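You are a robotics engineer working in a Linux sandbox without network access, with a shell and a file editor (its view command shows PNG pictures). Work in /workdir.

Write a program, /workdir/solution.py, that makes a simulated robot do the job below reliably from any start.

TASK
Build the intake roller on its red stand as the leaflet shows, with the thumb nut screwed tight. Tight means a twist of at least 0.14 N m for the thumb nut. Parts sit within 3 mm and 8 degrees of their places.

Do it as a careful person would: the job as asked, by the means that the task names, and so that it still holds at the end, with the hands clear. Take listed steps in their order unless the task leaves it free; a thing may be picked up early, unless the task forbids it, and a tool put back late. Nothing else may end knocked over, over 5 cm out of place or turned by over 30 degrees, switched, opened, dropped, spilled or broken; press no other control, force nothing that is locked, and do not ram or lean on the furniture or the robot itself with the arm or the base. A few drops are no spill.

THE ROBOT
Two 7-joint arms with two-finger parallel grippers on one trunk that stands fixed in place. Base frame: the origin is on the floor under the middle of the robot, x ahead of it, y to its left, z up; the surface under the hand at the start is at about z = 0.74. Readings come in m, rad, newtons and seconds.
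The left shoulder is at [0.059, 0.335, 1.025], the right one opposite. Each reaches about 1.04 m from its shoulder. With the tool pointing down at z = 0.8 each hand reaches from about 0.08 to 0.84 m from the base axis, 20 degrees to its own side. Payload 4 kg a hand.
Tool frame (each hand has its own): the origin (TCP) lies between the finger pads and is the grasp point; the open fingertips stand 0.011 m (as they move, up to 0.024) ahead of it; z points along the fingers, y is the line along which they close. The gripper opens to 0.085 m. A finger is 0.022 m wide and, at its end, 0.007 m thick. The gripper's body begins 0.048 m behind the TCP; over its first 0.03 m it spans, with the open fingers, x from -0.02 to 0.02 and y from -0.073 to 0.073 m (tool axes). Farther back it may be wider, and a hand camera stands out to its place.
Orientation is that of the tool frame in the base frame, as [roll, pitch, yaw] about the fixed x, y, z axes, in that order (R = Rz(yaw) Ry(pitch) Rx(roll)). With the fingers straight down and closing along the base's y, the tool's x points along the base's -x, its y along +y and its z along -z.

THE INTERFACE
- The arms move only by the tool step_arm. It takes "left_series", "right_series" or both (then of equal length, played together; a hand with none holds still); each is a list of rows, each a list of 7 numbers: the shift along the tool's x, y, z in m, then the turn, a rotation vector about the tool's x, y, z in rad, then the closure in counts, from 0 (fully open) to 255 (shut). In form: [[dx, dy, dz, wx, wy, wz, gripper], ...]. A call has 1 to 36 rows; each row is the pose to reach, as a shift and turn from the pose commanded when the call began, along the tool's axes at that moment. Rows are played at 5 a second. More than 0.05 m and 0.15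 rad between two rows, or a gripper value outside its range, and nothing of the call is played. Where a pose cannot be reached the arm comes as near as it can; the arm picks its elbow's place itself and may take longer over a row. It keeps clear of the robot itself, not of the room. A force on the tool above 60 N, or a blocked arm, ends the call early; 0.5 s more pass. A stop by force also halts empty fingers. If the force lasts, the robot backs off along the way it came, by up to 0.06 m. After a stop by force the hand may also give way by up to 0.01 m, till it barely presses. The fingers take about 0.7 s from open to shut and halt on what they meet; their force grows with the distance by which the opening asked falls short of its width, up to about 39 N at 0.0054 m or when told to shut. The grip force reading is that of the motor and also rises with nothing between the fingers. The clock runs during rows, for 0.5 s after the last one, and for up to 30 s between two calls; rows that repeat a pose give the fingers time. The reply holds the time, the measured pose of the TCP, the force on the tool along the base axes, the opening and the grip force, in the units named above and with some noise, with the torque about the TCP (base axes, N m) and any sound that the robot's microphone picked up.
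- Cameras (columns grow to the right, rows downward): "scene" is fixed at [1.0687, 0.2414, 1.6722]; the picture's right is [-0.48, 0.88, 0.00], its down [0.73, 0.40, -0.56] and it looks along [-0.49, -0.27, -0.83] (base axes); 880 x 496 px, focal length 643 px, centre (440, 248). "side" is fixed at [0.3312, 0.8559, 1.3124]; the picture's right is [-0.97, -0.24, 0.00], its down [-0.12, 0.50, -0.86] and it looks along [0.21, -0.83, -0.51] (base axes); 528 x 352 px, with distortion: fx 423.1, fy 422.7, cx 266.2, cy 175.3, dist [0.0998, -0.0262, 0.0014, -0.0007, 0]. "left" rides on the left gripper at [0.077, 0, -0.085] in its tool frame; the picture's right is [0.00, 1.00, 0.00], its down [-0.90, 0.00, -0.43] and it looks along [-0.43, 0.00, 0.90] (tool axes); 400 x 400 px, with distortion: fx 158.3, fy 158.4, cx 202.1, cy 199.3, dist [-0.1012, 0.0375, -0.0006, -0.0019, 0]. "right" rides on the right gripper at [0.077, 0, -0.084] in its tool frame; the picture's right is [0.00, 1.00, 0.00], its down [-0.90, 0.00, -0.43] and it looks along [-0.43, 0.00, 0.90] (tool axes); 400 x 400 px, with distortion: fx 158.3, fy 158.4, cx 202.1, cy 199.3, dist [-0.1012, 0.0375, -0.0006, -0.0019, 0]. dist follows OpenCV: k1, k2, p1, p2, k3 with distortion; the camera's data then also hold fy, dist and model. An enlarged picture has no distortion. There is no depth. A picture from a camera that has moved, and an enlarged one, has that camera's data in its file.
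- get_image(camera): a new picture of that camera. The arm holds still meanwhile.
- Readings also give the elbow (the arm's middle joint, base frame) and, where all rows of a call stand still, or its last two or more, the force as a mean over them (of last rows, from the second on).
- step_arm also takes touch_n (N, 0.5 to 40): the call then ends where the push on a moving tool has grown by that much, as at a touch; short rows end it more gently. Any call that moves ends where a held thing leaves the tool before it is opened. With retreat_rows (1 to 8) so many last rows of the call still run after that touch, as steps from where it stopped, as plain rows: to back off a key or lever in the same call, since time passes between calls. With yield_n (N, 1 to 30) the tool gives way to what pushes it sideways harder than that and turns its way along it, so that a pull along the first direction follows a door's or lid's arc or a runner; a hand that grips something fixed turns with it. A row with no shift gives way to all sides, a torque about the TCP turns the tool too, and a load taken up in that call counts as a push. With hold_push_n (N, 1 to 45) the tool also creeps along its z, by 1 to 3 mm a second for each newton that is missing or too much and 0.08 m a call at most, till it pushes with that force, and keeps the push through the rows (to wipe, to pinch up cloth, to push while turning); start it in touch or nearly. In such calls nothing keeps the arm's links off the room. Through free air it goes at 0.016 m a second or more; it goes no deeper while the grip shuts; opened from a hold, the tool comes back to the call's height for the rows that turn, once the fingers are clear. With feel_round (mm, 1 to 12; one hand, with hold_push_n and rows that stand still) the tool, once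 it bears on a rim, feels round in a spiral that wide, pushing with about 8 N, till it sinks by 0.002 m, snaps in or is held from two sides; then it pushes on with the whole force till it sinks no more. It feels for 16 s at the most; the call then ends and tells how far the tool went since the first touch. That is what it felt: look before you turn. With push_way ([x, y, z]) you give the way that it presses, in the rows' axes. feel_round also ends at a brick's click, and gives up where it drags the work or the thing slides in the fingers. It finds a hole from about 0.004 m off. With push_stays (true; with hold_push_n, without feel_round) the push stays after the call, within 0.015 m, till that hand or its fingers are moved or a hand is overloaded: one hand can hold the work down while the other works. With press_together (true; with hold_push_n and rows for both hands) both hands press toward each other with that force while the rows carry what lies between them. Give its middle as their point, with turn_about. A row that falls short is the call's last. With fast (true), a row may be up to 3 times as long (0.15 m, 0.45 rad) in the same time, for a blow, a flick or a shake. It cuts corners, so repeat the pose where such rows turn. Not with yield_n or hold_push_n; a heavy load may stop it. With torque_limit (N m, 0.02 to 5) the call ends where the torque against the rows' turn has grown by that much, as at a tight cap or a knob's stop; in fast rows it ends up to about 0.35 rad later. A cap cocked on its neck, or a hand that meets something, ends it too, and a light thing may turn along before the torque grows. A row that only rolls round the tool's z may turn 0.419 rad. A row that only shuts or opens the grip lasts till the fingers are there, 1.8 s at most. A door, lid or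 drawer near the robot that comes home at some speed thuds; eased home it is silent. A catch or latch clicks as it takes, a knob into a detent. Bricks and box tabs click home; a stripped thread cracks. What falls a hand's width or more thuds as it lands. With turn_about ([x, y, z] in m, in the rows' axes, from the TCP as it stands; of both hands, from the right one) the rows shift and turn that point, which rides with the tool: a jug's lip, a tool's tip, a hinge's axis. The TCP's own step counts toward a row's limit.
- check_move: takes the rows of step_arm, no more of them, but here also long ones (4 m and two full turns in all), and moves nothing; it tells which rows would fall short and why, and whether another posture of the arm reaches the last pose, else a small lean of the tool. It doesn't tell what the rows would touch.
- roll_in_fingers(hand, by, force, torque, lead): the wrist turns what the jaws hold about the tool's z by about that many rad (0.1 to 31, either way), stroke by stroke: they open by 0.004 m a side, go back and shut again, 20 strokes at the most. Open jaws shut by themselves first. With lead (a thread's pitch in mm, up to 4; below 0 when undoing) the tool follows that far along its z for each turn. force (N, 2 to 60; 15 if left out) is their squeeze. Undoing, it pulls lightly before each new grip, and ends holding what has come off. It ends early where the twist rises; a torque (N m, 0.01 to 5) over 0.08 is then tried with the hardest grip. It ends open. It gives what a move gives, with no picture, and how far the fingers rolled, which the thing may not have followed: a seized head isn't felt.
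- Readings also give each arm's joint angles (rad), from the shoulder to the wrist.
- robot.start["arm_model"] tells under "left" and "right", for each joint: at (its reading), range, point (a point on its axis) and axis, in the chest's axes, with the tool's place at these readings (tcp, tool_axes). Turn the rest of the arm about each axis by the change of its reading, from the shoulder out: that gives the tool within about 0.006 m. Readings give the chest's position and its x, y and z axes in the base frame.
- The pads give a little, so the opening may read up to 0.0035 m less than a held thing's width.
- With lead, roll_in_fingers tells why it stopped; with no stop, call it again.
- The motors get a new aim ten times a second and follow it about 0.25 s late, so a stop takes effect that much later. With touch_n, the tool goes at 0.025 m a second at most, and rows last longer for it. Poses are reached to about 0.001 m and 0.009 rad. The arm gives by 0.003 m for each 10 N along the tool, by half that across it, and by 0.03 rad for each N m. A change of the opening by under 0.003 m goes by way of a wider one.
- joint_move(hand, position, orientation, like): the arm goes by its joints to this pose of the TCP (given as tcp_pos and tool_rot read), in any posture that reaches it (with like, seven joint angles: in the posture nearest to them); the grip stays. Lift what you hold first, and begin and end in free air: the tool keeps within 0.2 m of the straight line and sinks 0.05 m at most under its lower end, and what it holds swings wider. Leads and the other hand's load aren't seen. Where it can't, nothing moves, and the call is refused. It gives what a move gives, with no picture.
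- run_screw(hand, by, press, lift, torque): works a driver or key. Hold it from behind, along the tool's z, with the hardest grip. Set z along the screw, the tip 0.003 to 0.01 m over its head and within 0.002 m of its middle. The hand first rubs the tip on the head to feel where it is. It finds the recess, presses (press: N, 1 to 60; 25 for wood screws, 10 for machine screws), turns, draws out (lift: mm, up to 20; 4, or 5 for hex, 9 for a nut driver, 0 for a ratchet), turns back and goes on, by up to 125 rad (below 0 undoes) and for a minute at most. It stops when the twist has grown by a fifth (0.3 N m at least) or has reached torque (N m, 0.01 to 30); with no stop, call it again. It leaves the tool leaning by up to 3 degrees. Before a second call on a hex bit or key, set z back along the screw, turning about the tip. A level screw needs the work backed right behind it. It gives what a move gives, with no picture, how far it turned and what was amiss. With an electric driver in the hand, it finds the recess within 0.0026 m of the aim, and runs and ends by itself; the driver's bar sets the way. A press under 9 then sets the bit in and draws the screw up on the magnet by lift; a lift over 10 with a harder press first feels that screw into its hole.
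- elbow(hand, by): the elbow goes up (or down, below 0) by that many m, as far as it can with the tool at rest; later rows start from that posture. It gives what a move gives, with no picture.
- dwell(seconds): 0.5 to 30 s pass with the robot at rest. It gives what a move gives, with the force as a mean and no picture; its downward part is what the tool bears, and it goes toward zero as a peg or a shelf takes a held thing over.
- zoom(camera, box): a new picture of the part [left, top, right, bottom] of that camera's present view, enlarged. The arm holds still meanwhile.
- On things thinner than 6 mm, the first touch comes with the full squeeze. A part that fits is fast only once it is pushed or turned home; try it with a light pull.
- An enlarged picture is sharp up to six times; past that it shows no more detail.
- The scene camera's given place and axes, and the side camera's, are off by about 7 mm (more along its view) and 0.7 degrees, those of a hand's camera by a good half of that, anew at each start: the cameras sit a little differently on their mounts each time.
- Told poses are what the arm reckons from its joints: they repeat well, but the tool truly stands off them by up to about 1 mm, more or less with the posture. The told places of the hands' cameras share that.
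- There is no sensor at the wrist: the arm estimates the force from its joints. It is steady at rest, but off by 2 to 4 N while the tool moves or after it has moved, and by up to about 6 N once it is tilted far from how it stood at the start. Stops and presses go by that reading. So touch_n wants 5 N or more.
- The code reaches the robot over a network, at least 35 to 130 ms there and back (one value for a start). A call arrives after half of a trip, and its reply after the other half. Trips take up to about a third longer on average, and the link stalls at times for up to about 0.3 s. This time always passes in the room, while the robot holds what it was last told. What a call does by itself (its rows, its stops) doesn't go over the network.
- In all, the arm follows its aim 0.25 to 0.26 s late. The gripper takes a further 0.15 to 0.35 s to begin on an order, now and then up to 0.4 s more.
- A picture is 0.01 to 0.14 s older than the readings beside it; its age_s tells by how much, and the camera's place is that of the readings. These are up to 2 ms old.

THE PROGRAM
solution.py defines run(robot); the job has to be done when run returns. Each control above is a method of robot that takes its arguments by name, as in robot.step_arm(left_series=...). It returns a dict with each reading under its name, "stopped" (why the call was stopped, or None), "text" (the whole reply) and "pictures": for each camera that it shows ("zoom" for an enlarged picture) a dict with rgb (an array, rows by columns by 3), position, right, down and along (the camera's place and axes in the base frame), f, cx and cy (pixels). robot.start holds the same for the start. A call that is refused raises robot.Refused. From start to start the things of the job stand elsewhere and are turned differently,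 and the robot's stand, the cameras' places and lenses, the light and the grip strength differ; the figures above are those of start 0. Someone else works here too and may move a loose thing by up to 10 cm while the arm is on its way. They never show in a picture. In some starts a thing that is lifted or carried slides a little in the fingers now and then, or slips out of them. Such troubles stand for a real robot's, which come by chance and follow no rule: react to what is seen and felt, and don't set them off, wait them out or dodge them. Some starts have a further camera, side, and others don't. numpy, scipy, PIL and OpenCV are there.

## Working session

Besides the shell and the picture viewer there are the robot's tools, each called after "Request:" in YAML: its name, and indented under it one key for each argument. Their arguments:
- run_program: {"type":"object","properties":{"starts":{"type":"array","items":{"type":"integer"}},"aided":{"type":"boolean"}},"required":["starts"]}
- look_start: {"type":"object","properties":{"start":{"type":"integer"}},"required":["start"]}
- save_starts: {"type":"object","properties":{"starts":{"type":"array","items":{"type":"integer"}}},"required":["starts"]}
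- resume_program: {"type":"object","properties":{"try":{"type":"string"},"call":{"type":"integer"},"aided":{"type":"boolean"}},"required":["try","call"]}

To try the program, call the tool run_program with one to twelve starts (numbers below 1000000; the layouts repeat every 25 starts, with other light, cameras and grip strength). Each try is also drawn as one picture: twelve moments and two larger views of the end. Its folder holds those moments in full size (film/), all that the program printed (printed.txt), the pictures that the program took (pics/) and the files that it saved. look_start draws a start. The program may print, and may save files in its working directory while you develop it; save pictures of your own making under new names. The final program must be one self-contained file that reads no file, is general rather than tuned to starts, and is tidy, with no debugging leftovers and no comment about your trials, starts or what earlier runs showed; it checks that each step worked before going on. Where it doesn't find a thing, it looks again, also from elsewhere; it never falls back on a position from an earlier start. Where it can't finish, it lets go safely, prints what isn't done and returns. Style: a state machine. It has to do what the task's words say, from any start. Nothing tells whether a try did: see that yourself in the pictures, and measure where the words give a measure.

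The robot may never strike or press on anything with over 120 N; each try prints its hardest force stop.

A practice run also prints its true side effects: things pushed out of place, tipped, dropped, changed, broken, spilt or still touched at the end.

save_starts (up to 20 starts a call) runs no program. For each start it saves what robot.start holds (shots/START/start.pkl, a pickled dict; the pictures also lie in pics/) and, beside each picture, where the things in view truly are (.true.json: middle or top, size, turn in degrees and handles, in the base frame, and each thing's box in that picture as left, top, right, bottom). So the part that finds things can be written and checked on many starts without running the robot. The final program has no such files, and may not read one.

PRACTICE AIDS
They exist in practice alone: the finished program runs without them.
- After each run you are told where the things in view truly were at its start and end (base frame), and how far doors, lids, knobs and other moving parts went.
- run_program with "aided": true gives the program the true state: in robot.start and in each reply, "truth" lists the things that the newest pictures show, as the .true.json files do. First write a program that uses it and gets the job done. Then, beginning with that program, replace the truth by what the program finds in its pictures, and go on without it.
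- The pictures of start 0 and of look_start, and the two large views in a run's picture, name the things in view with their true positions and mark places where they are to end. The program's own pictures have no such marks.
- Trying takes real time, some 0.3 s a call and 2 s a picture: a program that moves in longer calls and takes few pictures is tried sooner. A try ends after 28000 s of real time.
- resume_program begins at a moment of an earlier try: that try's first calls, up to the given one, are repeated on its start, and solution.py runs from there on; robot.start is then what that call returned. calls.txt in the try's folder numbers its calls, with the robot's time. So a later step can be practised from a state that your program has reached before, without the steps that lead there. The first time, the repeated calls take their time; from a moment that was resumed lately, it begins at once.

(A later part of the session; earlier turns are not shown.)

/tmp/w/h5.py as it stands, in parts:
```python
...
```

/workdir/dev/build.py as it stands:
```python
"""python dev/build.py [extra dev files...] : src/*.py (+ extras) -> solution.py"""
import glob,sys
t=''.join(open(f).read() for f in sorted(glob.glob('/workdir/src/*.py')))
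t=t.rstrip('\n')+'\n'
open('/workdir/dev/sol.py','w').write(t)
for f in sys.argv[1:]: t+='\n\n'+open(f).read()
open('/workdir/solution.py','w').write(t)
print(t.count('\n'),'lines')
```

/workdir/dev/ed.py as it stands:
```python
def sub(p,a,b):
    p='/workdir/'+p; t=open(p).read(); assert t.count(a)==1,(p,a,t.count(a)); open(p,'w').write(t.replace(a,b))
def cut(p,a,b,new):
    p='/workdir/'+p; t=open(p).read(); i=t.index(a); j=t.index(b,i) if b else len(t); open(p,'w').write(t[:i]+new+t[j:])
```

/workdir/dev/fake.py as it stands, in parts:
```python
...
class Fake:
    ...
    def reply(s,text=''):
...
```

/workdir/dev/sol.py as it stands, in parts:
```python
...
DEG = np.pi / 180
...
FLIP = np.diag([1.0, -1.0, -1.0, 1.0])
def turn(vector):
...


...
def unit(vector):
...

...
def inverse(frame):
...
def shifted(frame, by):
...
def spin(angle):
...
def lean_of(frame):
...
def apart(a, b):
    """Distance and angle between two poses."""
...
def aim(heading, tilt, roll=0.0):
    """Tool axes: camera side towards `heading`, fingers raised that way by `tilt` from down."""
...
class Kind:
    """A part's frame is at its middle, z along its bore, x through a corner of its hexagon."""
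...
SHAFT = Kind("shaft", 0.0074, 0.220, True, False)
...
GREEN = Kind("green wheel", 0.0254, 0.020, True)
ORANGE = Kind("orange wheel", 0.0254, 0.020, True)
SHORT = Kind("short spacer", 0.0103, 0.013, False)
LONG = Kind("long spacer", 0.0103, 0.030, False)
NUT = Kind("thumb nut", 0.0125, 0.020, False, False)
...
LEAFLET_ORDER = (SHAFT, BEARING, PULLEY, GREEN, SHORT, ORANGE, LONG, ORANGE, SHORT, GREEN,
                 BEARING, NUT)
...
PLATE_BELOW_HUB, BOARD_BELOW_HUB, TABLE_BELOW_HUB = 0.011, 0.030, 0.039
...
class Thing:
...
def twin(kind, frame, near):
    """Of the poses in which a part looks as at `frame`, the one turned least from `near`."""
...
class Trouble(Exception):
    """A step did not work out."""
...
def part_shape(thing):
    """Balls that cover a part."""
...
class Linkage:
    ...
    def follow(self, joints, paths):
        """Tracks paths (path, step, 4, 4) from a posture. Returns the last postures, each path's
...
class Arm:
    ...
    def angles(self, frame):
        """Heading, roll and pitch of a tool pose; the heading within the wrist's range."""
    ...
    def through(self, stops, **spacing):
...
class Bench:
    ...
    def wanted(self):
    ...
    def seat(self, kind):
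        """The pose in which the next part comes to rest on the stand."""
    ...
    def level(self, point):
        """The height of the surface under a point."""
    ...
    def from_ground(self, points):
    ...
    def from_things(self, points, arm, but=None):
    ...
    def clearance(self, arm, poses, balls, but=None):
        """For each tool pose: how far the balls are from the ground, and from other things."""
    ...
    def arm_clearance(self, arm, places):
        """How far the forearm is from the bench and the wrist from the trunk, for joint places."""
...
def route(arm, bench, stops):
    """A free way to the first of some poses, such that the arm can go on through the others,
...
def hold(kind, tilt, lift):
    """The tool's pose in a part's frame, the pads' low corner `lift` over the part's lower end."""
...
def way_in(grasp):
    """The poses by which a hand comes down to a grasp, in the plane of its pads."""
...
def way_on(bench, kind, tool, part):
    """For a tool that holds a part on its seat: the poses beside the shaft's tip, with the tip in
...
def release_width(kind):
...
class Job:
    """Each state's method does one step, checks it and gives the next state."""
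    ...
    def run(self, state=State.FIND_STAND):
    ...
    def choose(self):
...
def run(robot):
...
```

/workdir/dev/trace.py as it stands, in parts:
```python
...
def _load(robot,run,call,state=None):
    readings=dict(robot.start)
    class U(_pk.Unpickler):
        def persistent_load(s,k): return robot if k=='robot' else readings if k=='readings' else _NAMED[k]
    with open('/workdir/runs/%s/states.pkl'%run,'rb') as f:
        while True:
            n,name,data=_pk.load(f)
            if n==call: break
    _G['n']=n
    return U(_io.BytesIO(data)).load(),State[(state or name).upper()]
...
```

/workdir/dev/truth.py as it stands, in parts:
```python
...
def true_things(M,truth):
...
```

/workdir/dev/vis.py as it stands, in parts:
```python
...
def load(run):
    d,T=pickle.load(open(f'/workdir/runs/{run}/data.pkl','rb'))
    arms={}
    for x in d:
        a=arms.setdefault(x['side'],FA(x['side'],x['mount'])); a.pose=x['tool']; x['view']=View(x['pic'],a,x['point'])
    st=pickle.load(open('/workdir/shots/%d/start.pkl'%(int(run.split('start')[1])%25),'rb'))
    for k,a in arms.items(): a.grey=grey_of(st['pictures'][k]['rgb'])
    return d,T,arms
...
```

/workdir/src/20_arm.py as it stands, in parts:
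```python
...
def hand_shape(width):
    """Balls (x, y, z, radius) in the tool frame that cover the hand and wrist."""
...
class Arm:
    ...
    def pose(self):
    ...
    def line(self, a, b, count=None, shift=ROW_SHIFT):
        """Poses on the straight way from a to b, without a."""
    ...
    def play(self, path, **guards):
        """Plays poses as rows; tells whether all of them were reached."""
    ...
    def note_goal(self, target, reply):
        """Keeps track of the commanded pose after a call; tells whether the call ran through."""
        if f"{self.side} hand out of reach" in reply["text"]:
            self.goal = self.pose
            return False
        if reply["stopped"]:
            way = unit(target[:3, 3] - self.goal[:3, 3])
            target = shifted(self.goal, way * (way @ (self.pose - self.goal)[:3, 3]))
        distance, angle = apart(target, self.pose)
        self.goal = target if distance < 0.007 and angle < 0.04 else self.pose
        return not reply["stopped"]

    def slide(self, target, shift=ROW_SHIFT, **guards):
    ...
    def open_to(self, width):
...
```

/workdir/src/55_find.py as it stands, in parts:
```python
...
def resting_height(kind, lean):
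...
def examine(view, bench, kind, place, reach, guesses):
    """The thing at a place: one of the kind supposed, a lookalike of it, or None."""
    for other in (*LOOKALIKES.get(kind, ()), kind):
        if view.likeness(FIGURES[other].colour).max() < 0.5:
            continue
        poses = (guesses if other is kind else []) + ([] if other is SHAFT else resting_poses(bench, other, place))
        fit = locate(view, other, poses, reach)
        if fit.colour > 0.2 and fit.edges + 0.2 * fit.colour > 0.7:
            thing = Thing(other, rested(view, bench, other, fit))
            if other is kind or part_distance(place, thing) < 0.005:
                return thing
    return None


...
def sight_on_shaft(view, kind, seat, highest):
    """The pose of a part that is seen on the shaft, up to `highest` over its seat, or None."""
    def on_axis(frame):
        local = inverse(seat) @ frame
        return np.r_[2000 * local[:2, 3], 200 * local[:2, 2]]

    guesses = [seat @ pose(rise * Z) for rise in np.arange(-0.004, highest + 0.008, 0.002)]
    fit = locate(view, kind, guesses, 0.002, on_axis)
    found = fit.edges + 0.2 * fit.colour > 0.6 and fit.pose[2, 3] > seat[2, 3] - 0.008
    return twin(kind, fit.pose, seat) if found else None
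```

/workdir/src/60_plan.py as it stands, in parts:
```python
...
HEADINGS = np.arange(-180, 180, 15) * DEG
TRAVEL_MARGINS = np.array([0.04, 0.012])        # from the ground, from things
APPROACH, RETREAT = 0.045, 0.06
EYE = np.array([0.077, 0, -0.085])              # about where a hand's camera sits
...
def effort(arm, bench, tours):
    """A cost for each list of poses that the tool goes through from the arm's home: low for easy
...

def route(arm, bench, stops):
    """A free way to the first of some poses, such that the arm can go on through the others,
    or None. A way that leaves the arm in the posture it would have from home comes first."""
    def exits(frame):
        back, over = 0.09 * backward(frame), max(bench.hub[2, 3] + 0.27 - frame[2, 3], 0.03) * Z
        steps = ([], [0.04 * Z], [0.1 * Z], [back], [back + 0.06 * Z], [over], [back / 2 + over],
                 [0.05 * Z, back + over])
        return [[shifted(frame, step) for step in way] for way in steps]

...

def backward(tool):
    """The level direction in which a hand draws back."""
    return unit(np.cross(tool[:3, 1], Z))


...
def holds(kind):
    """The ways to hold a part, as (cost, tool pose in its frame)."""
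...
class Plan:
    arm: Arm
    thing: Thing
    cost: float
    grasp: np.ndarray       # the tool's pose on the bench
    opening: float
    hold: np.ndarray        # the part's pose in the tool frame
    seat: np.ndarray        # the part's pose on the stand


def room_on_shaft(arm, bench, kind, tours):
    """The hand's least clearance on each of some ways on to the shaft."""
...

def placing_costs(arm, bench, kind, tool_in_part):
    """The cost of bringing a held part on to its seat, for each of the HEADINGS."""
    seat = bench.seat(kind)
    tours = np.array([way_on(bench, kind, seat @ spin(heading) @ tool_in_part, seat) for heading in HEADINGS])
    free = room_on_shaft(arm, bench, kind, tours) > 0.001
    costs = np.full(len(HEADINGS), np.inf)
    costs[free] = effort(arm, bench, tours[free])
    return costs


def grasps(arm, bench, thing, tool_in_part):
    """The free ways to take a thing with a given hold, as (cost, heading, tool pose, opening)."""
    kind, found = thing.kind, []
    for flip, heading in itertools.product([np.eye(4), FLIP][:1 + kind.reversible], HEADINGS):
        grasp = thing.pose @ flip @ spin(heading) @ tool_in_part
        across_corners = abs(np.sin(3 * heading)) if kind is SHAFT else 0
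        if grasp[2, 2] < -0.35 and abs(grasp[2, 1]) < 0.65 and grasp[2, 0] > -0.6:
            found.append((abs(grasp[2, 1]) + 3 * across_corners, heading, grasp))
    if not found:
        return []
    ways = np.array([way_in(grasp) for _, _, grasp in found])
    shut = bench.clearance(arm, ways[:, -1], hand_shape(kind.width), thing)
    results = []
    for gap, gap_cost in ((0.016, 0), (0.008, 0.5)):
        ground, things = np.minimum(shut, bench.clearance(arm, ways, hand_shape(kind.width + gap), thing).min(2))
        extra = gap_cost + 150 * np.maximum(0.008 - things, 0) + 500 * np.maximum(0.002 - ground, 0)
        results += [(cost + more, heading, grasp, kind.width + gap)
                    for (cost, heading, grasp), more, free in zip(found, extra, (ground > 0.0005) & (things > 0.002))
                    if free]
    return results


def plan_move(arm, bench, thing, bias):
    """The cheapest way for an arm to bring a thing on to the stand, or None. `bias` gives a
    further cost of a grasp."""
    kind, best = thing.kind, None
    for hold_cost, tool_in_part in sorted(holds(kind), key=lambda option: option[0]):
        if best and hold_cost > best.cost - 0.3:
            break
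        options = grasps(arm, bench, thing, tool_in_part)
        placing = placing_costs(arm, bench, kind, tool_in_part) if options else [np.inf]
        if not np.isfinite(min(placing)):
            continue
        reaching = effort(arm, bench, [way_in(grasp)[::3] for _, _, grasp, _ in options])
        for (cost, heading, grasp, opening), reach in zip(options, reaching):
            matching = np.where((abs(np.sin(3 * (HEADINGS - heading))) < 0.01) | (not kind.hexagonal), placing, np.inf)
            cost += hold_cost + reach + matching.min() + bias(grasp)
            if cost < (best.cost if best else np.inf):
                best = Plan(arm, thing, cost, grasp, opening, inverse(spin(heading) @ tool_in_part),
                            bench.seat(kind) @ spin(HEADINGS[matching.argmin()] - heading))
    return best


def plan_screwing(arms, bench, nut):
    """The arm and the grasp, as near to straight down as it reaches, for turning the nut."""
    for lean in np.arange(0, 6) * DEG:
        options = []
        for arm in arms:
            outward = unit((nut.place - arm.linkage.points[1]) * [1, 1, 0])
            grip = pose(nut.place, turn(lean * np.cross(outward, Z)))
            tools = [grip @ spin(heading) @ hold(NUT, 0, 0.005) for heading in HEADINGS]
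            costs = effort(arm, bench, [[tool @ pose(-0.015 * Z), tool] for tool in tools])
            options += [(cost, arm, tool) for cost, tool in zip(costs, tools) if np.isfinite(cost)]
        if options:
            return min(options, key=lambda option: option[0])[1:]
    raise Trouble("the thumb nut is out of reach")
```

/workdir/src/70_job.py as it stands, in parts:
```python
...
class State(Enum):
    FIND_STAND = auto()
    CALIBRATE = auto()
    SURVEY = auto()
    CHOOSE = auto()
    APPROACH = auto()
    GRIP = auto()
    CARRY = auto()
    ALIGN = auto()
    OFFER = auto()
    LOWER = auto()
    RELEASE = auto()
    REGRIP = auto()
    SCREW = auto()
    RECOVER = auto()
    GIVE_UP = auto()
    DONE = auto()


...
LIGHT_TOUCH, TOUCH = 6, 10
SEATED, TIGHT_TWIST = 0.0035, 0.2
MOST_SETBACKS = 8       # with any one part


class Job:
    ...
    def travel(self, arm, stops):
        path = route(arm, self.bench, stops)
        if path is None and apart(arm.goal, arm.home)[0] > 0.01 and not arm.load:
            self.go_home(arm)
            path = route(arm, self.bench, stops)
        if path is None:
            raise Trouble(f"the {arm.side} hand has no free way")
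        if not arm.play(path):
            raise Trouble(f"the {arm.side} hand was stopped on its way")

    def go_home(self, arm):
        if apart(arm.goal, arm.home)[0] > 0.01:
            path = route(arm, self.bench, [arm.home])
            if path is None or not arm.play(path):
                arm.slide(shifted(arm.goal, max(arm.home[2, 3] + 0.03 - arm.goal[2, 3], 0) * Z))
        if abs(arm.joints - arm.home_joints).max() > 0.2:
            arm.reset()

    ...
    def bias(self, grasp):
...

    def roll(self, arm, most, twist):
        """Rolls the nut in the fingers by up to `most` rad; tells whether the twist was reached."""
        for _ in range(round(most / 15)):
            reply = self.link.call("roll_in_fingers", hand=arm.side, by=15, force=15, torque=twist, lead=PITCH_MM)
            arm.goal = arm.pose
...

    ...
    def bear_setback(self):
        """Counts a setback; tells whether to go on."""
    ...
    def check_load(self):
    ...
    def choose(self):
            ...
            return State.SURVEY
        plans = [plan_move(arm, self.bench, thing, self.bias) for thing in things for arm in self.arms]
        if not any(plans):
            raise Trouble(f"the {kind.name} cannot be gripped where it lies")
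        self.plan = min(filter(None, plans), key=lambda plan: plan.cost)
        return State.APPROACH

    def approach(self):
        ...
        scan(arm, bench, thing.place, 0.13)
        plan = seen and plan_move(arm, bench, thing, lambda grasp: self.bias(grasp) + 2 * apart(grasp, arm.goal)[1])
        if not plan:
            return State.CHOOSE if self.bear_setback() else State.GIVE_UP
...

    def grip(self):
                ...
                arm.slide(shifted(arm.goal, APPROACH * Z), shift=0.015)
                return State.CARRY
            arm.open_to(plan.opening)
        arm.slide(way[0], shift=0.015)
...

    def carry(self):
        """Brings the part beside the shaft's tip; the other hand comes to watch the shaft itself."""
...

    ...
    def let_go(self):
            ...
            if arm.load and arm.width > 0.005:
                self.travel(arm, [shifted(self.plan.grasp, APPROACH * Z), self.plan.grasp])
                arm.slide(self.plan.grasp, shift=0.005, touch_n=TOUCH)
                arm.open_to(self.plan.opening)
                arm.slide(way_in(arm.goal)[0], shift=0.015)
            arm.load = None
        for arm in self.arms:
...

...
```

```bash
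cd /workdir; cat dev/fake.py; cat /tmp/w/p1.py; cat dev/truth.py; grep -h "stopped in" runs/020_*/log.txt | sed -E 's/.*stopped in row [0-9]+ \((left|right) hand\)//; s/[0-9.]+/N/g' | sort | uniq -c; grep -h -o "\['.*\]$" runs/020_*/log.txt | grep -v "^\['[a-z ]*', '\[" | sed -E 's/[0-9.]+/N/g' | cut -c1-200| sort | uniq -c | sort -rn | head -20
```

```text
"""Kinematic stand-in for the robot, to test planning offline."""
import pickle,json,glob,sys,numpy as np
from scipy.spatial.transform import Rotation as Rot
class Fake:
    class Refused(Exception): pass
    def __init__(s,start,M):
        s.M=M; s.start=pickle.load(open(f'/workdir/shots/{start}/start.pkl','rb'))
        T={}
        for f in glob.glob(f'/workdir/shots/{start}/pics/*.true.json'):
            for t in json.load(open(f))['things']: T[(t['name'],tuple(t['centre']))]=t
        s.start['truth']=list(T.values())
        l=M.Link(s); s.arms={k:M.Arm(l,k) for k in ('left','right')}
        s.q={k:a.joints for k,a in s.arms.items()}; s.T={k:a.pose for k,a in s.arms.items()}; s.w={k:0.0852 for k in s.arms}; s.clock=0
    def reply(s,text=''):
        r=dict(stopped=None,text=text,pictures={},clock=round(s.clock,1))
        for k in s.T:
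            r[k+'_tcp_pos']=s.T[k][:3,3].copy(); r[k+'_tool_rot']=Rot.from_matrix(s.T[k][:3,:3]).as_euler('xyz'); r[k+'_joint angles']=s.q[k].round(3); r[k+'_width']=s.w[k]
        return r
    def step_arm(s,left_series=None,right_series=None,**kw):
        text=''
        for k,rows in (('left',left_series),('right',right_series)):
            if rows is None: continue
            assert 1<=len(rows)<=36
            P=np.array([s.T[k]]+[s.T[k]@s.M.pose(r[:3],s.M.turn(r[3:6])) for r in rows])
            for a,b in zip(P,P[1:]):
                d,t=s.M.apart(a,b)
                if d>0.05 or t>0.15: raise s.Refused(f'row too long {d} {t}')
            q,sl,_=s.arms[k].linkage.follow(s.q[k],P[None,1:])
            if sl[0]<0: text+=f'{k} hand out of reach'
            s.q[k]=q[0]; s.T[k]=P[-1]; s.w[k]=0.0852-rows[-1][6]*0.000334; n=len(rows)
        s.clock+=0.6+0.2*n
        return s.reply(text)
    def zoom(s,camera,box):
        assert all(0<=b<=400 for b in box),box
        C=s.T[camera]@s.arms[camera].mount; k=400/(box[2]-box[0])
        return dict(stopped=None,text='',pictures={'zoom':dict(rgb=np.zeros((4,4,3),np.uint8),position=C[:3,3],right=C[:3,0],down=C[:3,1],along=C[:3,2],f=158*k,cx=(202-box[0])*k,cy=(199-box[1])*k)})
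import sys,time; sys.path.insert(0,'/workdir/dev')
import sol as M, numpy as np
from sol import *
from fake import Fake
from truth import true_things
np.set_printoptions(precision=2,suppress=True,linewidth=200)
for s in map(int,sys.argv[1:]):
    f=Fake(s,M); arms=list(f.arms.values())
    for a in arms:
        a.link.readings.update({a.side+'_tcp_pos':a.home[:3,3],a.side+'_tool_rot':Rotation.from_matrix(a.home[:3,:3]).as_euler('xyz'),a.side+'_joint angles':a.home_joints}); a.goal=a.home
    hub,things=true_things(M,f.start['truth']); b=Bench(hub,arms); b.loose=things
    row=[]; t0=time.time()
    for k in LEAFLET_ORDER:
        c=[t for t in b.loose if t.kind is (GREEN if k is ORANGE else k)]
        if not c: row.append(k.name[:3]+' unseen'); b.built.append(Thing(k,b.seat(k))); continue
        th=c[0]
        P=[p for p in (plan_move(a,b,th,lambda g:0) for a in arms) if p]
        if P:
            p=min(P,key=lambda p:p.cost); tl=np.degrees(np.arccos(-p.hold[2,2]))
            row.append('%s %s%.1f t%.0f h%.0f>%.0f'%(k.name[:3],p.arm.side[0],p.cost,tl,p.arm.angles(p.grasp)[0]/DEG,p.arm.angles(p.seat@inverse(p.hold))[0]/DEG))
        else: row.append('%s NONE %s lean %.0f'%(k.name,(th.place-hub[:3,3]).round(2),lean_of(th.pose)/DEG))
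        b.loose.remove(th); b.built.append(Thing(k,b.seat(k)))
    print(s,'%.0fs'%(time.time()-t0),' | '.join(row),flush=True)
print(arms[0].home_joints)
"""True parts as Things, for offline tests."""
import numpy as np
def true_things(M,truth):
    st=[t for t in truth if t['name']=='roller stand'][0]['centre']
    hub=M.pose((st[0],st[1],0.779)); out=[]
    K={'ball bearing':M.BEARING,'toothed pulley':M.PULLEY,'roller wheel':M.GREEN,'short spacer':M.SHORT,'long spacer':M.LONG,'thumb nut':M.NUT,'roller shaft':M.SHAFT}
    for t in truth:
        k=K.get(t['name'])
        if not k: continue
        c=np.array(t['centre'],float); yaw=np.radians(t['yaw']); tilt=np.radians(t['tilt'])
        if k is M.SHAFT: R=M.axes_along(-M.Y,M.X); c[2]=0.7675
        elif t["tilt"]>80: R=M.turn((yaw-np.pi/2)*M.Z)@M.turn(np.pi/2*M.Y); c[2]=(0.749 if c[2]-k.radius>0.745 else 0.74)+k.radius
        elif t['tilt']>3:
            l=c-hub[:3,3]; d=[abs(l[0]+0.115),abs(l[0]-0.175),abs(l[1]+0.35),abs(l[1]-0.35)]
            out_=[-M.X,M.X,-M.Y,M.Y][int(np.argmin(d))]
            R=M.turn(tilt*np.cross(M.Z,out_))@M.turn(yaw*M.Z)
        else: R=M.turn(yaw*M.Z); c[2]=(0.749 if c[2]-k.height/2>0.745 else 0.74)+k.height/2
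        out.append(M.Thing(k,M.pose(c,R)))
    return hub,out
     22 : the force on the tool changed by as much as was asked; the commanded pose now lies on the row's line, as far along as the tool got 
      3 : the held thing left the tool; the commanded pose is now the measured one 
      2 : the held thing left the tool; the commanded pose is now the measured one ['heard: thud']
     21 ['fingers rolled: N', 'strokes: N']
      2 ['heard: thud']
```

```bash
cd /workdir; cat > dev/state.py <<'E'
"""Jobs saved by dev/trace.py, rebuilt offline with readings made from each arm's goal."""
import sys,pickle,io,re,numpy as np
sys.path.insert(0,'/workdir/dev')
import sol as M
from sol import *
np.set_printoptions(precision=3,suppress=True,linewidth=200)
def load(run,call,name=None):
    readings=pickle.load(open('/workdir/shots/%d/start.pkl'%(int(run.split('start')[1])%25),'rb'))
    class U(pickle.Unpickler):
        def persistent_load(s,k): return None if k=='robot' else readings if k=='readings' else getattr(M,k)
    with open('/workdir/runs/%s/states.pkl'%run,'rb') as f:
        while True:
            n,nm,data=pickle.load(f)
            if n==call and name in(None,nm): break
    job=U(io.BytesIO(data)).load()
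    for l in open('/workdir/runs/%s/log.txt'%run):
        m=re.match(r'  #(\d+) \S+ (\w) .* w ([\d.]+) q (\[.*?\])',l)
        if m and int(m[1])<=call:
            s='left' if m[2]=='l' else 'right'; readings[s+'_joint angles']=eval(m[4]); readings[s+'_width']=float(m[3])/1000
    for a in job.arms: put(a,a.goal)
    return job
def put(a,frame,joints=None,width=None):
    a.goal=frame; a.link.readings.update({a.side+'_tcp_pos':frame[:3,3],a.side+'_tool_rot':Rotation.from_matrix(frame[:3,:3]).as_euler('xyz')})
    if joints is not None: a.link.readings[a.side+'_joint angles']=joints
    if width is not None: a.link.readings[a.side+'_width']=width
E
cat > /tmp/w/r1.py <<'E'
import sys,time; sys.path.insert(0,'/workdir/dev')
from state import *
for call,name in((709,'approach'),(666,'grip'),(956,'carry')):
    j=load('020_start1006',call,name); p=j.plan; a=p.arm; b=j.bench
    stops=way_in(p.grasp)[::3] if name!='carry' else way_on(b,a.load.kind,p.seat@inverse(a.load.pose),p.seat)
    t=time.time(); r=route(a,b,stops); print(call,name,a.side,None if r is None else len(r),'%.1fs'%(time.time()-t))
    print(' stops',[ (s[:3,3].round(3),(a.angles(s)/DEG).round()) for s in stops[:2]],'clear',b.clearance(a,np.array([a.goal,*stops]),a.shape))
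    for up in(0,0.05,0.1,0.15,0.2):
        way=[a.goal,shifted(stops[0],up*Z),stops[0]] if name!='carry' else [a.goal,shifted(a.goal,up*Z),stops[0]]
        fine=a.through(way,shift=0.0125); q,sl,pl=a.linkage.follow(a.joints,a.through(way)[None])
        print('  up',up,b.clearance(a,fine,a.shape).min(1),sl,b.arm_clearance(a,pl[0]).min().round(3))
E
python /tmp/w/r1.py
```

```text
709 approach right None 0.6s
 stops [(array([ 0.689, -0.075,  0.822]), array([-23.,   0., -15.])), (array([ 0.689, -0.075,  0.777]), array([-23.,   0., -15.]))] clear [[0.225 0.034 0.002]
 [0.262 0.009 0.002]]
  up 0 [ 0.034 -0.035] [0.716] 0.104
  up 0.05 [ 0.034 -0.017] [0.744] 0.104
  up 0.1 [ 0.034 -0.006] [0.77] 0.104
  up 0.15 [0.034 0.007] [0.738] 0.104
  up 0.2 [0.034 0.007] [0.585] 0.104
666 grip left None 0.7s
 stops [(array([ 0.69 , -0.075,  0.822]), array([-20.,  -0., -15.])), (array([ 0.69 , -0.075,  0.777]), array([-20.,  -0., -15.]))] clear [[0.034 0.034 0.004]
 [0.01  0.009 0.007]]
  up 0 [0.033 0.001] [0.788] 0.102
  up 0.05 [ 0.034 -0.004] [0.723] 0.103
  up 0.1 [ 0.034 -0.004] [0.623] 0.102
  up 0.15 [ 0.034 -0.001] [0.462] 0.102
  up 0.2 [ 0.034 -0.   ] [0.135] 0.102
956 carry left None 0.7s
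 stops [(array([ 0.574, -0.099,  1.011]), array([-45.,   0., -15.])), (array([ 0.602, -0.128,  1.011]), array([-45.,   0., -15.]))] clear [[0.036 0.215 0.215 0.184 0.242]
 [0.013 0.02  0.009 0.    0.033]]
  up 0 [ 0.036 -0.017] [0.762] 0.102
  up 0.05 [ 0.044 -0.01 ] [0.701] 0.125
  up 0.1 [ 0.046 -0.001] [0.594] 0.132
  up 0.15 [0.045 0.005] [0.436] 0.136
  up 0.2 [0.046 0.01 ] [0.098] 0.132
```

```bash
cd /workdir; python - <<'E'
import sys; sys.path.insert(0,'dev')
from ed import *
# commanded pose after a stop
sub('src/20_arm.py','''        if f"{self.side} hand out of reach" in reply["text"]:
            self.goal = self.pose
            return False
''','''        if f"{self.side} hand out of reach" in reply["text"] or "now the measured one" in reply["text"]:
            self.goal = self.pose
            return False
''')
sub('src/70_job.py','''        if abs(arm.joints - arm.home_joints).max() > 0.2:''','''        if abs(arm.joints - arm.home_joints).max() > 0.2 or apart(arm.pose, arm.goal)[0] > 0.0025:''')
# shaft colour, floor under the seat
sub('src/55_find.py','if fit.colour > 0.2 and fit.edges + 0.2 * fit.colour > 0.7:','if (other is SHAFT or fit.colour > 0.2) and fit.edges + 0.2 * fit.colour > 0.7:')
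sub('src/55_find.py','return np.r_[2000 * local[:2, 3], 200 * local[:2, 2]]','return np.r_[2000 * local[:2, 3], 200 * local[:2, 2], 30000 * min(local[2, 3] + 0.003, 0)]')
sub('src/55_find.py','''    found = fit.edges + 0.2 * fit.colour > 0.6 and fit.pose[2, 3] > seat[2, 3] - 0.008
    return twin(kind, fit.pose, seat) if found else None''','''    return twin(kind, fit.pose, seat) if fit.edges + 0.2 * fit.colour > 0.6 else None''')
sub('src/55_find.py','np.arange(-0.004, highest + 0.008, 0.002)','np.arange(-0.002, highest + 0.008, 0.002)')
# routes
cut('src/60_plan.py','def route(','def backward(','''def exits(bench, frame):
    """The ways by which a hand may leave a pose, each a list of poses."""
    back, over = 0.09 * backward(frame), max(bench.hub[2, 3] + 0.27 - frame[2, 3], 0.03) * Z
    away = 0.04 * unit((frame - bench.hub)[:3, 3] * [1, 1, 0])
    steps = ([], [0.04 * Z], [0.1 * Z], [back], [back + 0.06 * Z], [away + 0.06 * Z], [over],
             [back / 2 + over], [away + over], [0.05 * Z, back + over])
    return [[shifted(frame, step) for step in way] for way in steps]


def route(arm, bench, stops):
    """A free way to the first of some poses, such that the arm can go on through the others,
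    or None. Wide margins come first, and the posture that the arm would have from home."""
    balls, rooms, second_best = arm.shape, {}, None

    def room(a, b):
        key = a.tobytes() + b.tobytes()
        if key not in rooms:
            rooms[key] = bench.clearance(arm, arm.line(a, b, shift=0.01), balls).min(1)
        return rooms[key]

    def length(way):
        return sum(apart(a, b)[0] + 0.03 for a, b in zip(way, way[1:]))

    at_ends = bench.clearance(arm, np.array([arm.goal, stops[0]]), balls).min(1) - 0.001
    planned = arm.linkage.follow(arm.home_joints, arm.through([arm.home, *stops])[None])[0][0]
    for margins, between in itertools.product((TRAVEL_MARGINS, TIGHT_MARGINS), ([], [arm.home])):
        margins = np.minimum(margins, at_ends)
        ways = sorted(([arm.goal, *out, *between, *back[::-1], stops[0]]
                       for out in exits(bench, arm.goal) for back in exits(bench, stops[0])), key=length)
        free = (way for way in ways if all((room(a, b) >= margins).all() for a, b in zip(way, way[1:])))
        for way in itertools.islice(free, 12):
            path = arm.through(way)
            joints, slack, places = arm.linkage.follow(arm.joints, arm.through([*way, *stops[1:]])[None])
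            if slack[0] > 0 and bench.arm_clearance(arm, places[0, len(path) // 4:]).min() > -0.01:
                if abs(joints[0] - planned).max() < 1.0:
                    return path
                second_best = path if second_best is None else second_best
    return second_best


''')
sub('src/60_plan.py','''TRAVEL_MARGINS = np.array([0.04, 0.012])        # from the ground, from things
''','''TRAVEL_MARGINS, TIGHT_MARGINS = (0.04, 0.012), (0.02, 0.004)    # from the ground, from things
''')
# setting a part aside
sub('src/60_plan.py','''    seat: np.ndarray        # the part's pose on the stand
''','''    seat: np.ndarray        # the part's pose where it is to go
    aside: bool             # whether that is a free place on the bench instead of the stand
''')
cut('src/60_plan.py','def placing_costs(','def grasps(','''def seats_on_stand(arm, bench, kind, tool_in_part):
    """A held part's seat, turned to each of the HEADINGS, and the costs of bringing it there."""
    seats = [bench.seat(kind) @ spin(heading) for heading in HEADINGS]
    tours = np.array([way_on(bench, kind, seat @ tool_in_part, seat) for seat in seats])
    free = room_on_shaft(arm, bench, kind, tours) > 0.001
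    costs = np.full(len(seats), np.inf)
    costs[free] = effort(arm, bench, tours[free])
    return seats, costs


def seats_aside(arm, bench, kind, tool_in_part):
    """Poses, upright or lying, at the freest place on the board, and the costs of setting a
    held part down there and taking it up again."""
    places = carry(bench.hub, [(x, y * arm.sign, -BOARD_BELOW_HUB)
                               for x in (-0.06, 0, 0.06) for y in (0.15, 0.22, 0.29)])
    place = places[bench.from_things(places, arm).argmax()]
    seats, costs = [], []
    for heading, lean in itertools.product(HEADINGS[::2], np.array([0, 90, -90]) * DEG):
        seat = pose(place + resting_height(kind, abs(lean)) * Z, turn(heading * Z) @ turn(lean * Y))
        tool = seat @ tool_in_part
        ground, things = bench.clearance(arm, tool, hand_shape(kind.width + 0.016))
        if comes_from_above(tool) and ground > -0.007 and things > 0.008:
            lift = max(0.001 - ground, 0) * Z
            again = pose(place, aim(heading + np.pi * (lean < 0), 0)) if lean else tool
            seats.append(shifted(seat, lift))
            costs.append(abs(lean) + effort(arm, bench, [[shifted(tool, lift)], [again]]).sum())
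    return seats, np.array(costs)


def comes_from_above(tool):
    return tool[2, 2] < -0.35 and abs(tool[2, 1]) < 0.65 and tool[2, 0] > -0.6


''')
sub('src/60_plan.py','if grasp[2, 2] < -0.35 and abs(grasp[2, 1]) < 0.65 and grasp[2, 0] > -0.6:','if comes_from_above(grasp):')
cut('src/60_plan.py','def plan_move(','def plan_screwing(','''def plan_move(arm, bench, thing, bias, aside):
    """The cheapest way for an arm to bring a thing on to the stand, or else aside to where it
    can be gripped better; or None. `bias` gives a further cost of a grasp."""
    kind, best = thing.kind, None
    ways_to_hold = holds(kind)
    if aside and not kind.reversible:
        ways_to_hold += [(cost, FLIP @ tool_in_part) for cost, tool_in_part in ways_to_hold]
    for hold_cost, tool_in_part in sorted(ways_to_hold, key=lambda option: option[0]):
        if best and hold_cost > best.cost - 0.3:
            break
        options = grasps(arm, bench, thing, tool_in_part)
        if not options:
            continue
        seats, placing = (seats_aside if aside else seats_on_stand)(arm, bench, kind, tool_in_part)
        if not np.isfinite(placing).any():
            continue
        reaching = effort(arm, bench, [way_in(grasp)[::3] for _, _, grasp, _ in options])
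        for (cost, heading, grasp, opening), reach in zip(options, reaching):
            fitting = placing
            if kind.hexagonal and not aside:
                fitting = np.where(abs(np.sin(3 * (HEADINGS - heading))) < 0.01, placing, np.inf)
            cost += hold_cost + reach + fitting.min() + bias(grasp)
            if cost < (best.cost if best else np.inf):
                best = Plan(arm, thing, cost, grasp, opening, inverse(spin(heading) @ tool_in_part),
                            seats[fitting.argmin()] @ spin(-heading), aside)
    return best


''')
sub('src/70_job.py','''    CARRY = auto()
''','''    SET_ASIDE = auto()
    CARRY = auto()
''')
sub('src/70_job.py','''        plans = [plan_move(arm, self.bench, thing, self.bias) for thing in things for arm in self.arms]
        if not any(plans):
            raise Trouble(f"the {kind.name} cannot be gripped where it lies")
        self.plan = min(filter(None, plans), key=lambda plan: plan.cost)
        return State.APPROACH
''','''        plans = []
        for aside in (False, True):
            if not aside or (kind is not SHAFT and all(plan.cost > AWKWARD for plan in plans)):
                plans += filter(None, (plan_move(arm, self.bench, thing, self.bias, aside)
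                                       for thing in things for arm in self.arms))
        if not plans:
            raise Trouble(f"the {kind.name} cannot be gripped where it lies")
        self.plan = min(plans, key=lambda plan: plan.cost + 2 * plan.aside)
        return State.APPROACH
''')
sub('src/70_job.py','''MOST_SETBACKS = 8       # with any one part
''','''AWKWARD = 5             # the cost of a move over which a part may better be set aside first
MOST_SETBACKS = 8       # with any one part
''')
sub('src/70_job.py','''        plan = seen and plan_move(arm, bench, thing, lambda grasp: self.bias(grasp) + 2 * apart(grasp, arm.goal)[1])
''','''        plan = seen and plan_move(arm, bench, thing, self.bias_from_here, self.plan.aside)
''')
sub('src/70_job.py','''    def roll(self, arm''','''    def bias_from_here(self, grasp):
        return self.bias(grasp) + 2 * apart(grasp, self.plan.arm.goal)[1]

    def put_down(self, arm, tool):
        """Sets the load on the bench, with the tool at a pose."""
        self.travel(arm, [shifted(tool, APPROACH * Z), tool])
        arm.slide(tool, shift=0.005, touch_n=TOUCH)
        arm.load = None
        arm.open_to(self.plan.opening)
        arm.slide(way_in(arm.goal)[0], shift=0.015)

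    def roll(self, arm''')
sub('src/70_job.py','''                return State.CARRY
            arm.open_to''','''                return State.SET_ASIDE if plan.aside else State.CARRY
            arm.open_to''')
sub('src/70_job.py','''    def carry(self):''','''    def set_aside(self):
        """Puts a part that lay awkwardly on a free place, upright or on its side."""
        plan = self.plan
        self.check_load()
        self.put_down(plan.arm, plan.seat @ inverse(plan.hold))
        self.bench.loose.append(Thing(plan.thing.kind, plan.seat))
        return State.CHOOSE if self.bear_setback() else State.GIVE_UP

    def carry(self):''')
sub('src/70_job.py','''                self.travel(arm, [shifted(self.plan.grasp, APPROACH * Z), self.plan.grasp])
                arm.slide(self.plan.grasp, shift=0.005, touch_n=TOUCH)
                arm.open_to(self.plan.opening)
                arm.slide(way_in(arm.goal)[0], shift=0.015)
            arm.load = None''','''                self.put_down(arm, self.plan.grasp)
            arm.load = None''')
sub('src/70_job.py','''        if path is None:
            raise Trouble(f"the {arm.side} hand has no free way")
        if not arm.play(path):
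            raise Trouble(f"the {arm.side} hand was stopped on its way")
''','''        if path is None:
            self.bad_grasps += [self.plan.grasp] if self.plan else []
            raise Trouble(f"the {arm.side} hand has no free way")
        if not arm.play(path):
            if arm.load:
                self.check_load()
            raise Trouble(f"the {arm.side} hand was stopped on its way")
''')
E
python dev/build.py; python /tmp/w/r1.py | grep -v "^ "; python /tmp/w/h4.py seat 020_start1023 020_start1000 020_start1005 020_start1016 020_start1010 020_start1013;  python /tmp/w/h5.py 020_start1000 020_start1013
```

```text
1729 lines
709 approach right 18 1.4s
666 grip left 8 0.1s
956 carry left 11 0.2s
start1023 sha 0.52/0.55 -0.8
start1000 sha 0.63/0.98 -0.9 | bal 0.67/0.78 0.1 | too 0.67/0.81 1.0 | gre 0.65/0.88 -0.6 | sho 0.68/0.71 2.4 | ora 0.66/0.88 -0.6 | lon 0.63/0.71 0.5 | ora 0.65/0.88 -1.7 | sho 0.65/0.76 2.1 | gre 0.72/1.00 -1.8 | bal 0.79/0.96 -0.6 | thu 0.81/1.00 -0.1 | thu 0.77/1.00 -0.6
start1005 sha 0.61/0.52 -1.5 | bal 0.67/0.75 -0.2 | too 0.64/0.83 1.7 | gre 0.66/0.88 -0.2 | sho 0.68/0.75 2.5 | ora 0.67/0.88 -0.6 | lon 0.63/0.71 0.3 | ora 0.63/0.88 -1.0 | sho 0.67/0.75 1.9 | gre 0.68/1.00 -1.3 | bal 0.77/0.92 -0.4 | thu 0.80/1.00 0.6 | thu 0.76/1.00 -0.1
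start1016 sha 0.70/0.96 -0.1 | bal 0.66/0.75 0.5 | too 0.68/0.83 0.1 | gre 0.65/0.88 -0.4 | sho 0.68/0.71 1.4 | ora 0.68/0.88 -0.1 | lon 0.64/0.71 1.3 | ora 0.67/0.88 -1.5 | sho 0.69/0.71 2.5 | gre 0.74/1.00 -1.7 | bal 0.77/0.92 -0.6 | thu 0.83/1.00 -0.6 | thu 0.77/1.00 -0.2
start1010 sha 0.64/0.96 0.8 | bal 0.64/0.75 0.3 | too 0.65/0.83 1.7 | gre 0.64/0.88 -0.6 | sho 0.69/0.71 2.4 | ora 0.67/0.88 -0.4 | lon 0.62/0.71 0.4 | ora 0.65/0.88 -1.2 | sho 0.68/0.71 2.7 | gre 0.73/1.00 -0.6 | bal 0.80/0.92 -0.5 | thu 0.84/1.00 1.2 | thu 0.79/1.00 0.6 | thu 0.75/1.00 -1.6 | thu 0.72/1.00 -0.1
start1013 sha 0.69/0.97 0.3 | bal 0.67/0.76 0.1 | too 0.68/0.83 0.4 | gre 0.65/0.88 -0.8 | sho 0.70/0.75 2.3 | ora 0.68/0.88 -0.9 | lon 0.64/0.71 0.9 | ora 0.67/0.88 -1.0 | sho 0.67/0.71 1.1 | gre 0.73/1.00 -1.5 | bal 0.79/0.96 -0.5 | thu 0.81/1.00 0.2 | thu 0.77/1.00 -0.8
start1000 bal 0.29/0.04 -3.0 | too 0.29/0.00 -3.0 | gre 0.17/0.00 -2.6 | sho 0.36/0.00 -0.7 | ora 0.28/0.00 -3.0 | lon 0.38/0.00 -1.6 | ora 0.22/0.11 3.4 | sho 0.39/0.00 -2.2 | gre 0.30/0.00 -3.0 | bal 0.37/0.00 8.0 | thu 0.42/0.00 -3.0
start1013 bal 0.29/0.12 -3.0 | too 0.32/0.00 -3.0 | gre 0.20/0.00 -3.0 | sho 0.43/0.01 0.5 | ora 0.32/0.00 -3.0 | lon 0.37/0.01 0.3 | ora 0.22/0.11 -3.0 | sho 0.37/0.00 -1.7 | gre 0.32/0.00 -3.0 | bal 0.37/0.00 7.2 | thu 0.52/0.00 -3.0
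```

```bash
cd /workdir; grep -n -A40 "^ALIGN thumb" runs/020_start1010/log.txt | sed -E 's/q \[[^]]*\]//' | cut -c1-200; grep -c "^SURVEY" runs/020_*/log.txt; grep -h "^OFFER" -c runs/020_*/log.txt | tr '\n' ' '
```

```text
677:ALIGN thumb nut real 1870 call 591 
678-  fit v254 thumb nut e 0.81 c 0.79 s 32 [594.7,-18.4,993.3] lean 0.3
679-  fit v254 thumb nut e 0.80 c 0.79 s 32 [594.7,-18.2,992.6] lean 0.3
680-  sight_load [0.3,0.9,0.] [0.,-0.,-0.]
681-  fit v255 shaft's tip e 0.75 c 0.00 s 8 [606.6,20.5,962.4] lean 0.0
682-  sight_shaft [1.2,0.6,0.] [-0.2,0.3,0.]
683-OFFER thumb nut real 1877 call 594 
684-  rise 14.2 mouth 8.0 track [-0.6,-0.3,0.2]
685-  #595 step_ r 3 t 879.0 [603.4,9.3,1010.2] F [-1.,1.,-0.] w 25.1   
686-  #596 step_ r 2 t 880.0 [603.5,10.1,1005.9] F [-0.,1.,0.] w 25.1   
687-  #597 step_ r 7 t 882.0 [603.5,9.8,997.3] F [-1.,1.,0.] w 25.1   
688-LOWER thumb nut real 1885 call 597 
689-  rise 1.7 mouth 8.0 track [-0.8,0.1,0.7]
690-  #598 step_ r 2 t 883.0 [602.3,9.3,995.5] F [-0.,1.,6.] w 25.1   
691-RELEASE thumb nut real 1889 call 598 
692-  rise -0.1 mouth 8.0 track [-0.2,0.1,4.9]
693-  #599 step_ r 1 t 883.8 [602.4,9.3,995.5] F [0.,1.,0.] w 25.1   
694-  #600 step_ r 1 t 885.2 [602.1,9.2,995.6] F [1.,1.,1.] w 37.2   
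695-  #601 step_ r 4 t 886.6 [589.9,-38.3,1031.4] F [1.,2.,-1.] w 37.2   
696-  fit v256 thumb nut e 0.48 c 1.00 s 13 [606.5,19.7,964.9] lean 0.1
697-  sight_on_shaft None touch 0.0
698-  #604 step_ r 2 t 889.8 [576.3,-80.4,970.5] F [1.,2.,1.] w 37.2   
699-  fit v257 thumb nut e 0.79 c 1.00 s 37 [606.4,19.5,979.1] lean 0.1
700-  sight_on_shaft [1.,-0.4,0.7] [-0.1,0.,-0.] touch 0.0
701-SCREW  real 1909 call 606 
702-  #607 step_ r 9 t 894.2 [500.1,-420.3,1000.] F [-1.,2.,1.] w 37.2   
703-  #608 step_ l 1 t 895.8 [500.7,420.3,999.8] F [-1.,-1.,1.] w 37.2   
704-  #609 step_ l 12 t 899.6 [607.6,20.6,1012.1] F [-1.,-1.,0.] w 37.2   
705-  #610 step_ l 4 t 901.0 [607.9,20.8,997.1] F [-2.,-2.,0.] w 37.2   
706-  #611 roll_ l 0 t 965.0 [604.7,19.3,994.] F [-2.,-1.,1.] w 37.6   ['fingers rolled: 14.992', 'strokes: 6']
707-  #612 roll_ l 0 t 1034.8 [604.3,20.3,993.] F [-2.,-2.,0.] w 35.7   ['fingers rolled: 14.992', 'strokes: 6']
708-  #613 roll_ l 0 t 1085.9 [605.5,20.8,992.3] F [-2.,-1.,-0.] w 35.7  the twist at the wrist rose to the torque asked for ['fingers rolled: 7.854', 'strokes: 5']
709-  #614 step_ l 1 t 1087.4 [605.4,20.8,992.3] F [-2.,-1.,0.] w 36.9   
710-  #615 step_ l 1 t 1088.2 [605.5,20.9,1011.2] F [-1.,-1.,1.] w 36.9   
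711-  fit v258 thumb nut e 0.44 c 0.93 s 10 [604.8,18.7,959.3] lean 0.0
712-  sight_on_shaft None touch 6.0
713-  #618 step_ l 13 t 1093.5 [555.4,111.6,966.] F [-0.,-3.,2.] w 36.9   
714-  fit v259 thumb nut e 0.72 c 1.00 s 30 [606.4,20.1,972.4] lean 0.1
715-  sight_on_shaft [1.,0.2,-0.1] [0.,0.1,0.] touch 6.0
716-  #621 step_ l 8 t 1097.7 [500.9,419.4,999.3] F [-1.,-2.,-0.] w 36.9   
717-END real 2374
runs/020_start1000/log.txt:1
runs/020_start1002/log.txt:1
runs/020_start1005/log.txt:1
runs/020_start1006/log.txt:13
runs/020_start1007/log.txt:8
runs/020_start1010/log.txt:5
runs/020_start1011/log.txt:8
runs/020_start1012/log.txt:10
runs/020_start1013/log.txt:1
runs/020_start1014/log.txt:5
runs/020_start1016/log.txt:4
runs/020_start1023/log.txt:8
12 12 12 10 0 12 0 7 12 12 12 1 
```

```bash
cd /workdir; python - <<'E'
import sys; sys.path.insert(0,'dev')
from ed import *
sub('src/55_find.py','if fit.edges + 0.2 * fit.colour > 0.6 else None','if fit.edges + 0.3 * fit.colour > 0.6 else None')
E
python dev/build.py
cat > /tmp/w/p2.py <<'E'
# planning + routes: python p2.py lay 0 1 2 | drop first last [kinds]
import sys,time,os; os.environ['OMP_NUM_THREADS']=os.environ['OPENBLAS_NUM_THREADS']='1'; sys.path.insert(0,'/workdir/dev')
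import sol as M, numpy as np
from sol import *
from fake import Fake
from truth import true_things
from state import put
from multiprocessing import Pool
np.set_printoptions(precision=2,suppress=True,linewidth=200)
def setup(s):
    f=Fake(s,M); j=Job(f)
    for a in j.arms: put(a,a.home,a.home_joints,0.06)
    j.bench.hub,j.bench.loose=true_things(M,f.start['truth']); j.go_home=lambda a:None
    return j
def go(j,a,stops,tag):
    r=route(a,j.bench,stops)
    if r is None: raise Trouble('route '+tag)
    q,sl,_=a.linkage.follow(a.joints,np.concatenate([r,a.through([stops[0],*stops])])[None]); put(a,stops[-1],q[0])
def step(j):
    b=j.bench; k=b.wanted[0]; out=''
    for t in b.loose:
        if k in(GREEN,ORANGE) and t.kind in(GREEN,ORANGE): t.kind=k if not any(u.kind is k for u in b.loose if u is not t) or t.kind is k else t.kind
    for n in range(5):
        for a in j.arms: put(a,a.home,a.home_joints,0.06); a.load=None
        try:
            if j.choose() is State.SURVEY: return 'unseen'
        except Trouble: return out+'NONE'
        p=j.plan; a=p.arm; out+='%s%s%.1f t%.0f '%('ASIDE-'*p.aside,a.side[0],p.cost,np.arccos(-p.hold[2,2])/DEG)
        try:
            put(a,a.goal,None,p.opening); go(j,a,way_in(p.grasp)[::3],'in')
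            b.loose.remove(p.thing); a.load=Thing(k,p.hold); up=shifted(p.grasp,APPROACH*Z)
            put(a,up,a.linkage.follow(a.joints,a.line(p.grasp,up)[None])[0][0],k.width); tool=p.seat@inverse(p.hold)
            go(j,a,[shifted(tool,APPROACH*Z),tool] if p.aside else way_on(b,k,tool,p.seat),'on')
        except Trouble as e:
            out+='!%s '%e; j.bad_grasps.append(p.grasp)
            if p.thing not in b.loose: b.loose.append(p.thing)
            continue
        a.load=None; put(a,a.goal,None,release_width(k))
        if p.aside: b.loose.append(Thing(k,p.seat)); out+='lean%.0f '%(lean_of(p.seat)/DEG); continue
        b.built.append(Thing(k,b.seat(k))); j.bad_grasps=[]
        if route(a,b,[a.home]) is None: out+='!home'
        return out
    return out+'FAILED'
def lay(s):
    j=setup(s); row=[]; t0=time.time()
    for k in LEAFLET_ORDER:
        n=len(j.bench.built); r=step(j)
        if len(j.bench.built)==n: j.bench.built.append(Thing(k,j.bench.seat(k)))
        if not re.fullmatch(r'[lr][0-2]\.\d t\d+ ',r): row.append(k.name+' '+r)
    print(s,'%.0fs'%(time.time()-t0),' | '.join(row),flush=True)
import re
def drop(seed):
    g=np.random.default_rng(seed); j=setup(seed%25); b=j.bench; t0=time.time()
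    i=int(g.choice(PICK)); k=LEAFLET_ORDER[i]
    for kk in LEAFLET_ORDER[:i+1]:
        c=[t for t in b.loose if t.kind is (GREEN if kk is ORANGE else kk)]
        if c: was=c[0].place; b.loose.remove(c[0])
        if len(b.built)<i: b.built.append(Thing(kk,b.seat(kk)))
    for t in b.loose:
        if t.kind is k or k in(GREEN,ORANGE) and t.kind is GREEN: t.kind=Kind('other',t.kind.radius,t.kind.height,False)
    while True:
        p=was+g.random()*(b.hub[:3,3]-was)+g.normal(0,0.07,3); h=g.random()*2*np.pi
        lean=np.pi/2 if k is SHAFT else g.choice([0,np.pi/2,np.pi] if k is NUT else [0,np.pi/2,np.pi/2] if k in(LONG,SHORT) else [0,0,0,np.pi/2])
        p[2]=b.level(p)+(0.0105 if k is SHAFT else resting_height(k,lean)); R=turn(h*Z)@turn(lean*Y)@turn(np.pi/2*Z*(k is SHAFT))
        t=Thing(k,pose(p,R)); S=part_shape(t)
        if b.from_things(S[:,:3],j.arms[0]).min()>0.002+S[:,3].min() and b.from_ground(S[:,:3]).min()>-0.001 and 0.3<p[0]<0.9 and (k is not SHAFT or (b.from_ground(S[:,:3])-S[:,3]).min()>-0.003): break
    b.loose.append(t); r=step(j)
    print(seed,'%.0fs'%(time.time()-t0),k.name,i,(p-b.hub[:3,3])[:2],'lean %.0f head %.0f:'%(lean/DEG,h/DEG),r,flush=True)
PICK=[int(x) for x in sys.argv[4].split(',')] if sys.argv[1]=='drop' and len(sys.argv)>4 else list(range(12))
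if sys.argv[1]=='lay': Pool(2).map(lay,map(int,sys.argv[2:]),1)
else: Pool(2).map(drop,range(int(sys.argv[2]),int(sys.argv[3])),1)
E
timeout 570 python /tmp/w/p2.py lay $(seq 0 24)
```

```text
1729 lines
1 19s 
0 30s short spacer r4.5 t0 
2 41s 
3 30s 
4 18s 
5 23s 
6 37s 
7 39s 
8 24s 
9 26s 
10 19s 
11 22s 
13 20s 
12 33s 
15 24s 
14 28s 
17 18s 
16 25s 
19 23s 
18 30s 
20 25s 
21 27s 
22 28s 
23 41s 
24 25s /tmp/w/p2.py:33: UserWarning: Gimbal lock detected. Setting third angle to zero since it is not possible to uniquely determine all angles.
  go(j,a,[shifted(tool,APPROACH*Z),tool] if p.aside else way_on(b,k,tool,p.seat),'on')
/tmp/w/p2.py:47: UserWarning: Gimbal lock detected. Setting third angle to zero since it is not possible to uniquely determine all angles.
  n=len(j.bench.built); r=step(j)
```

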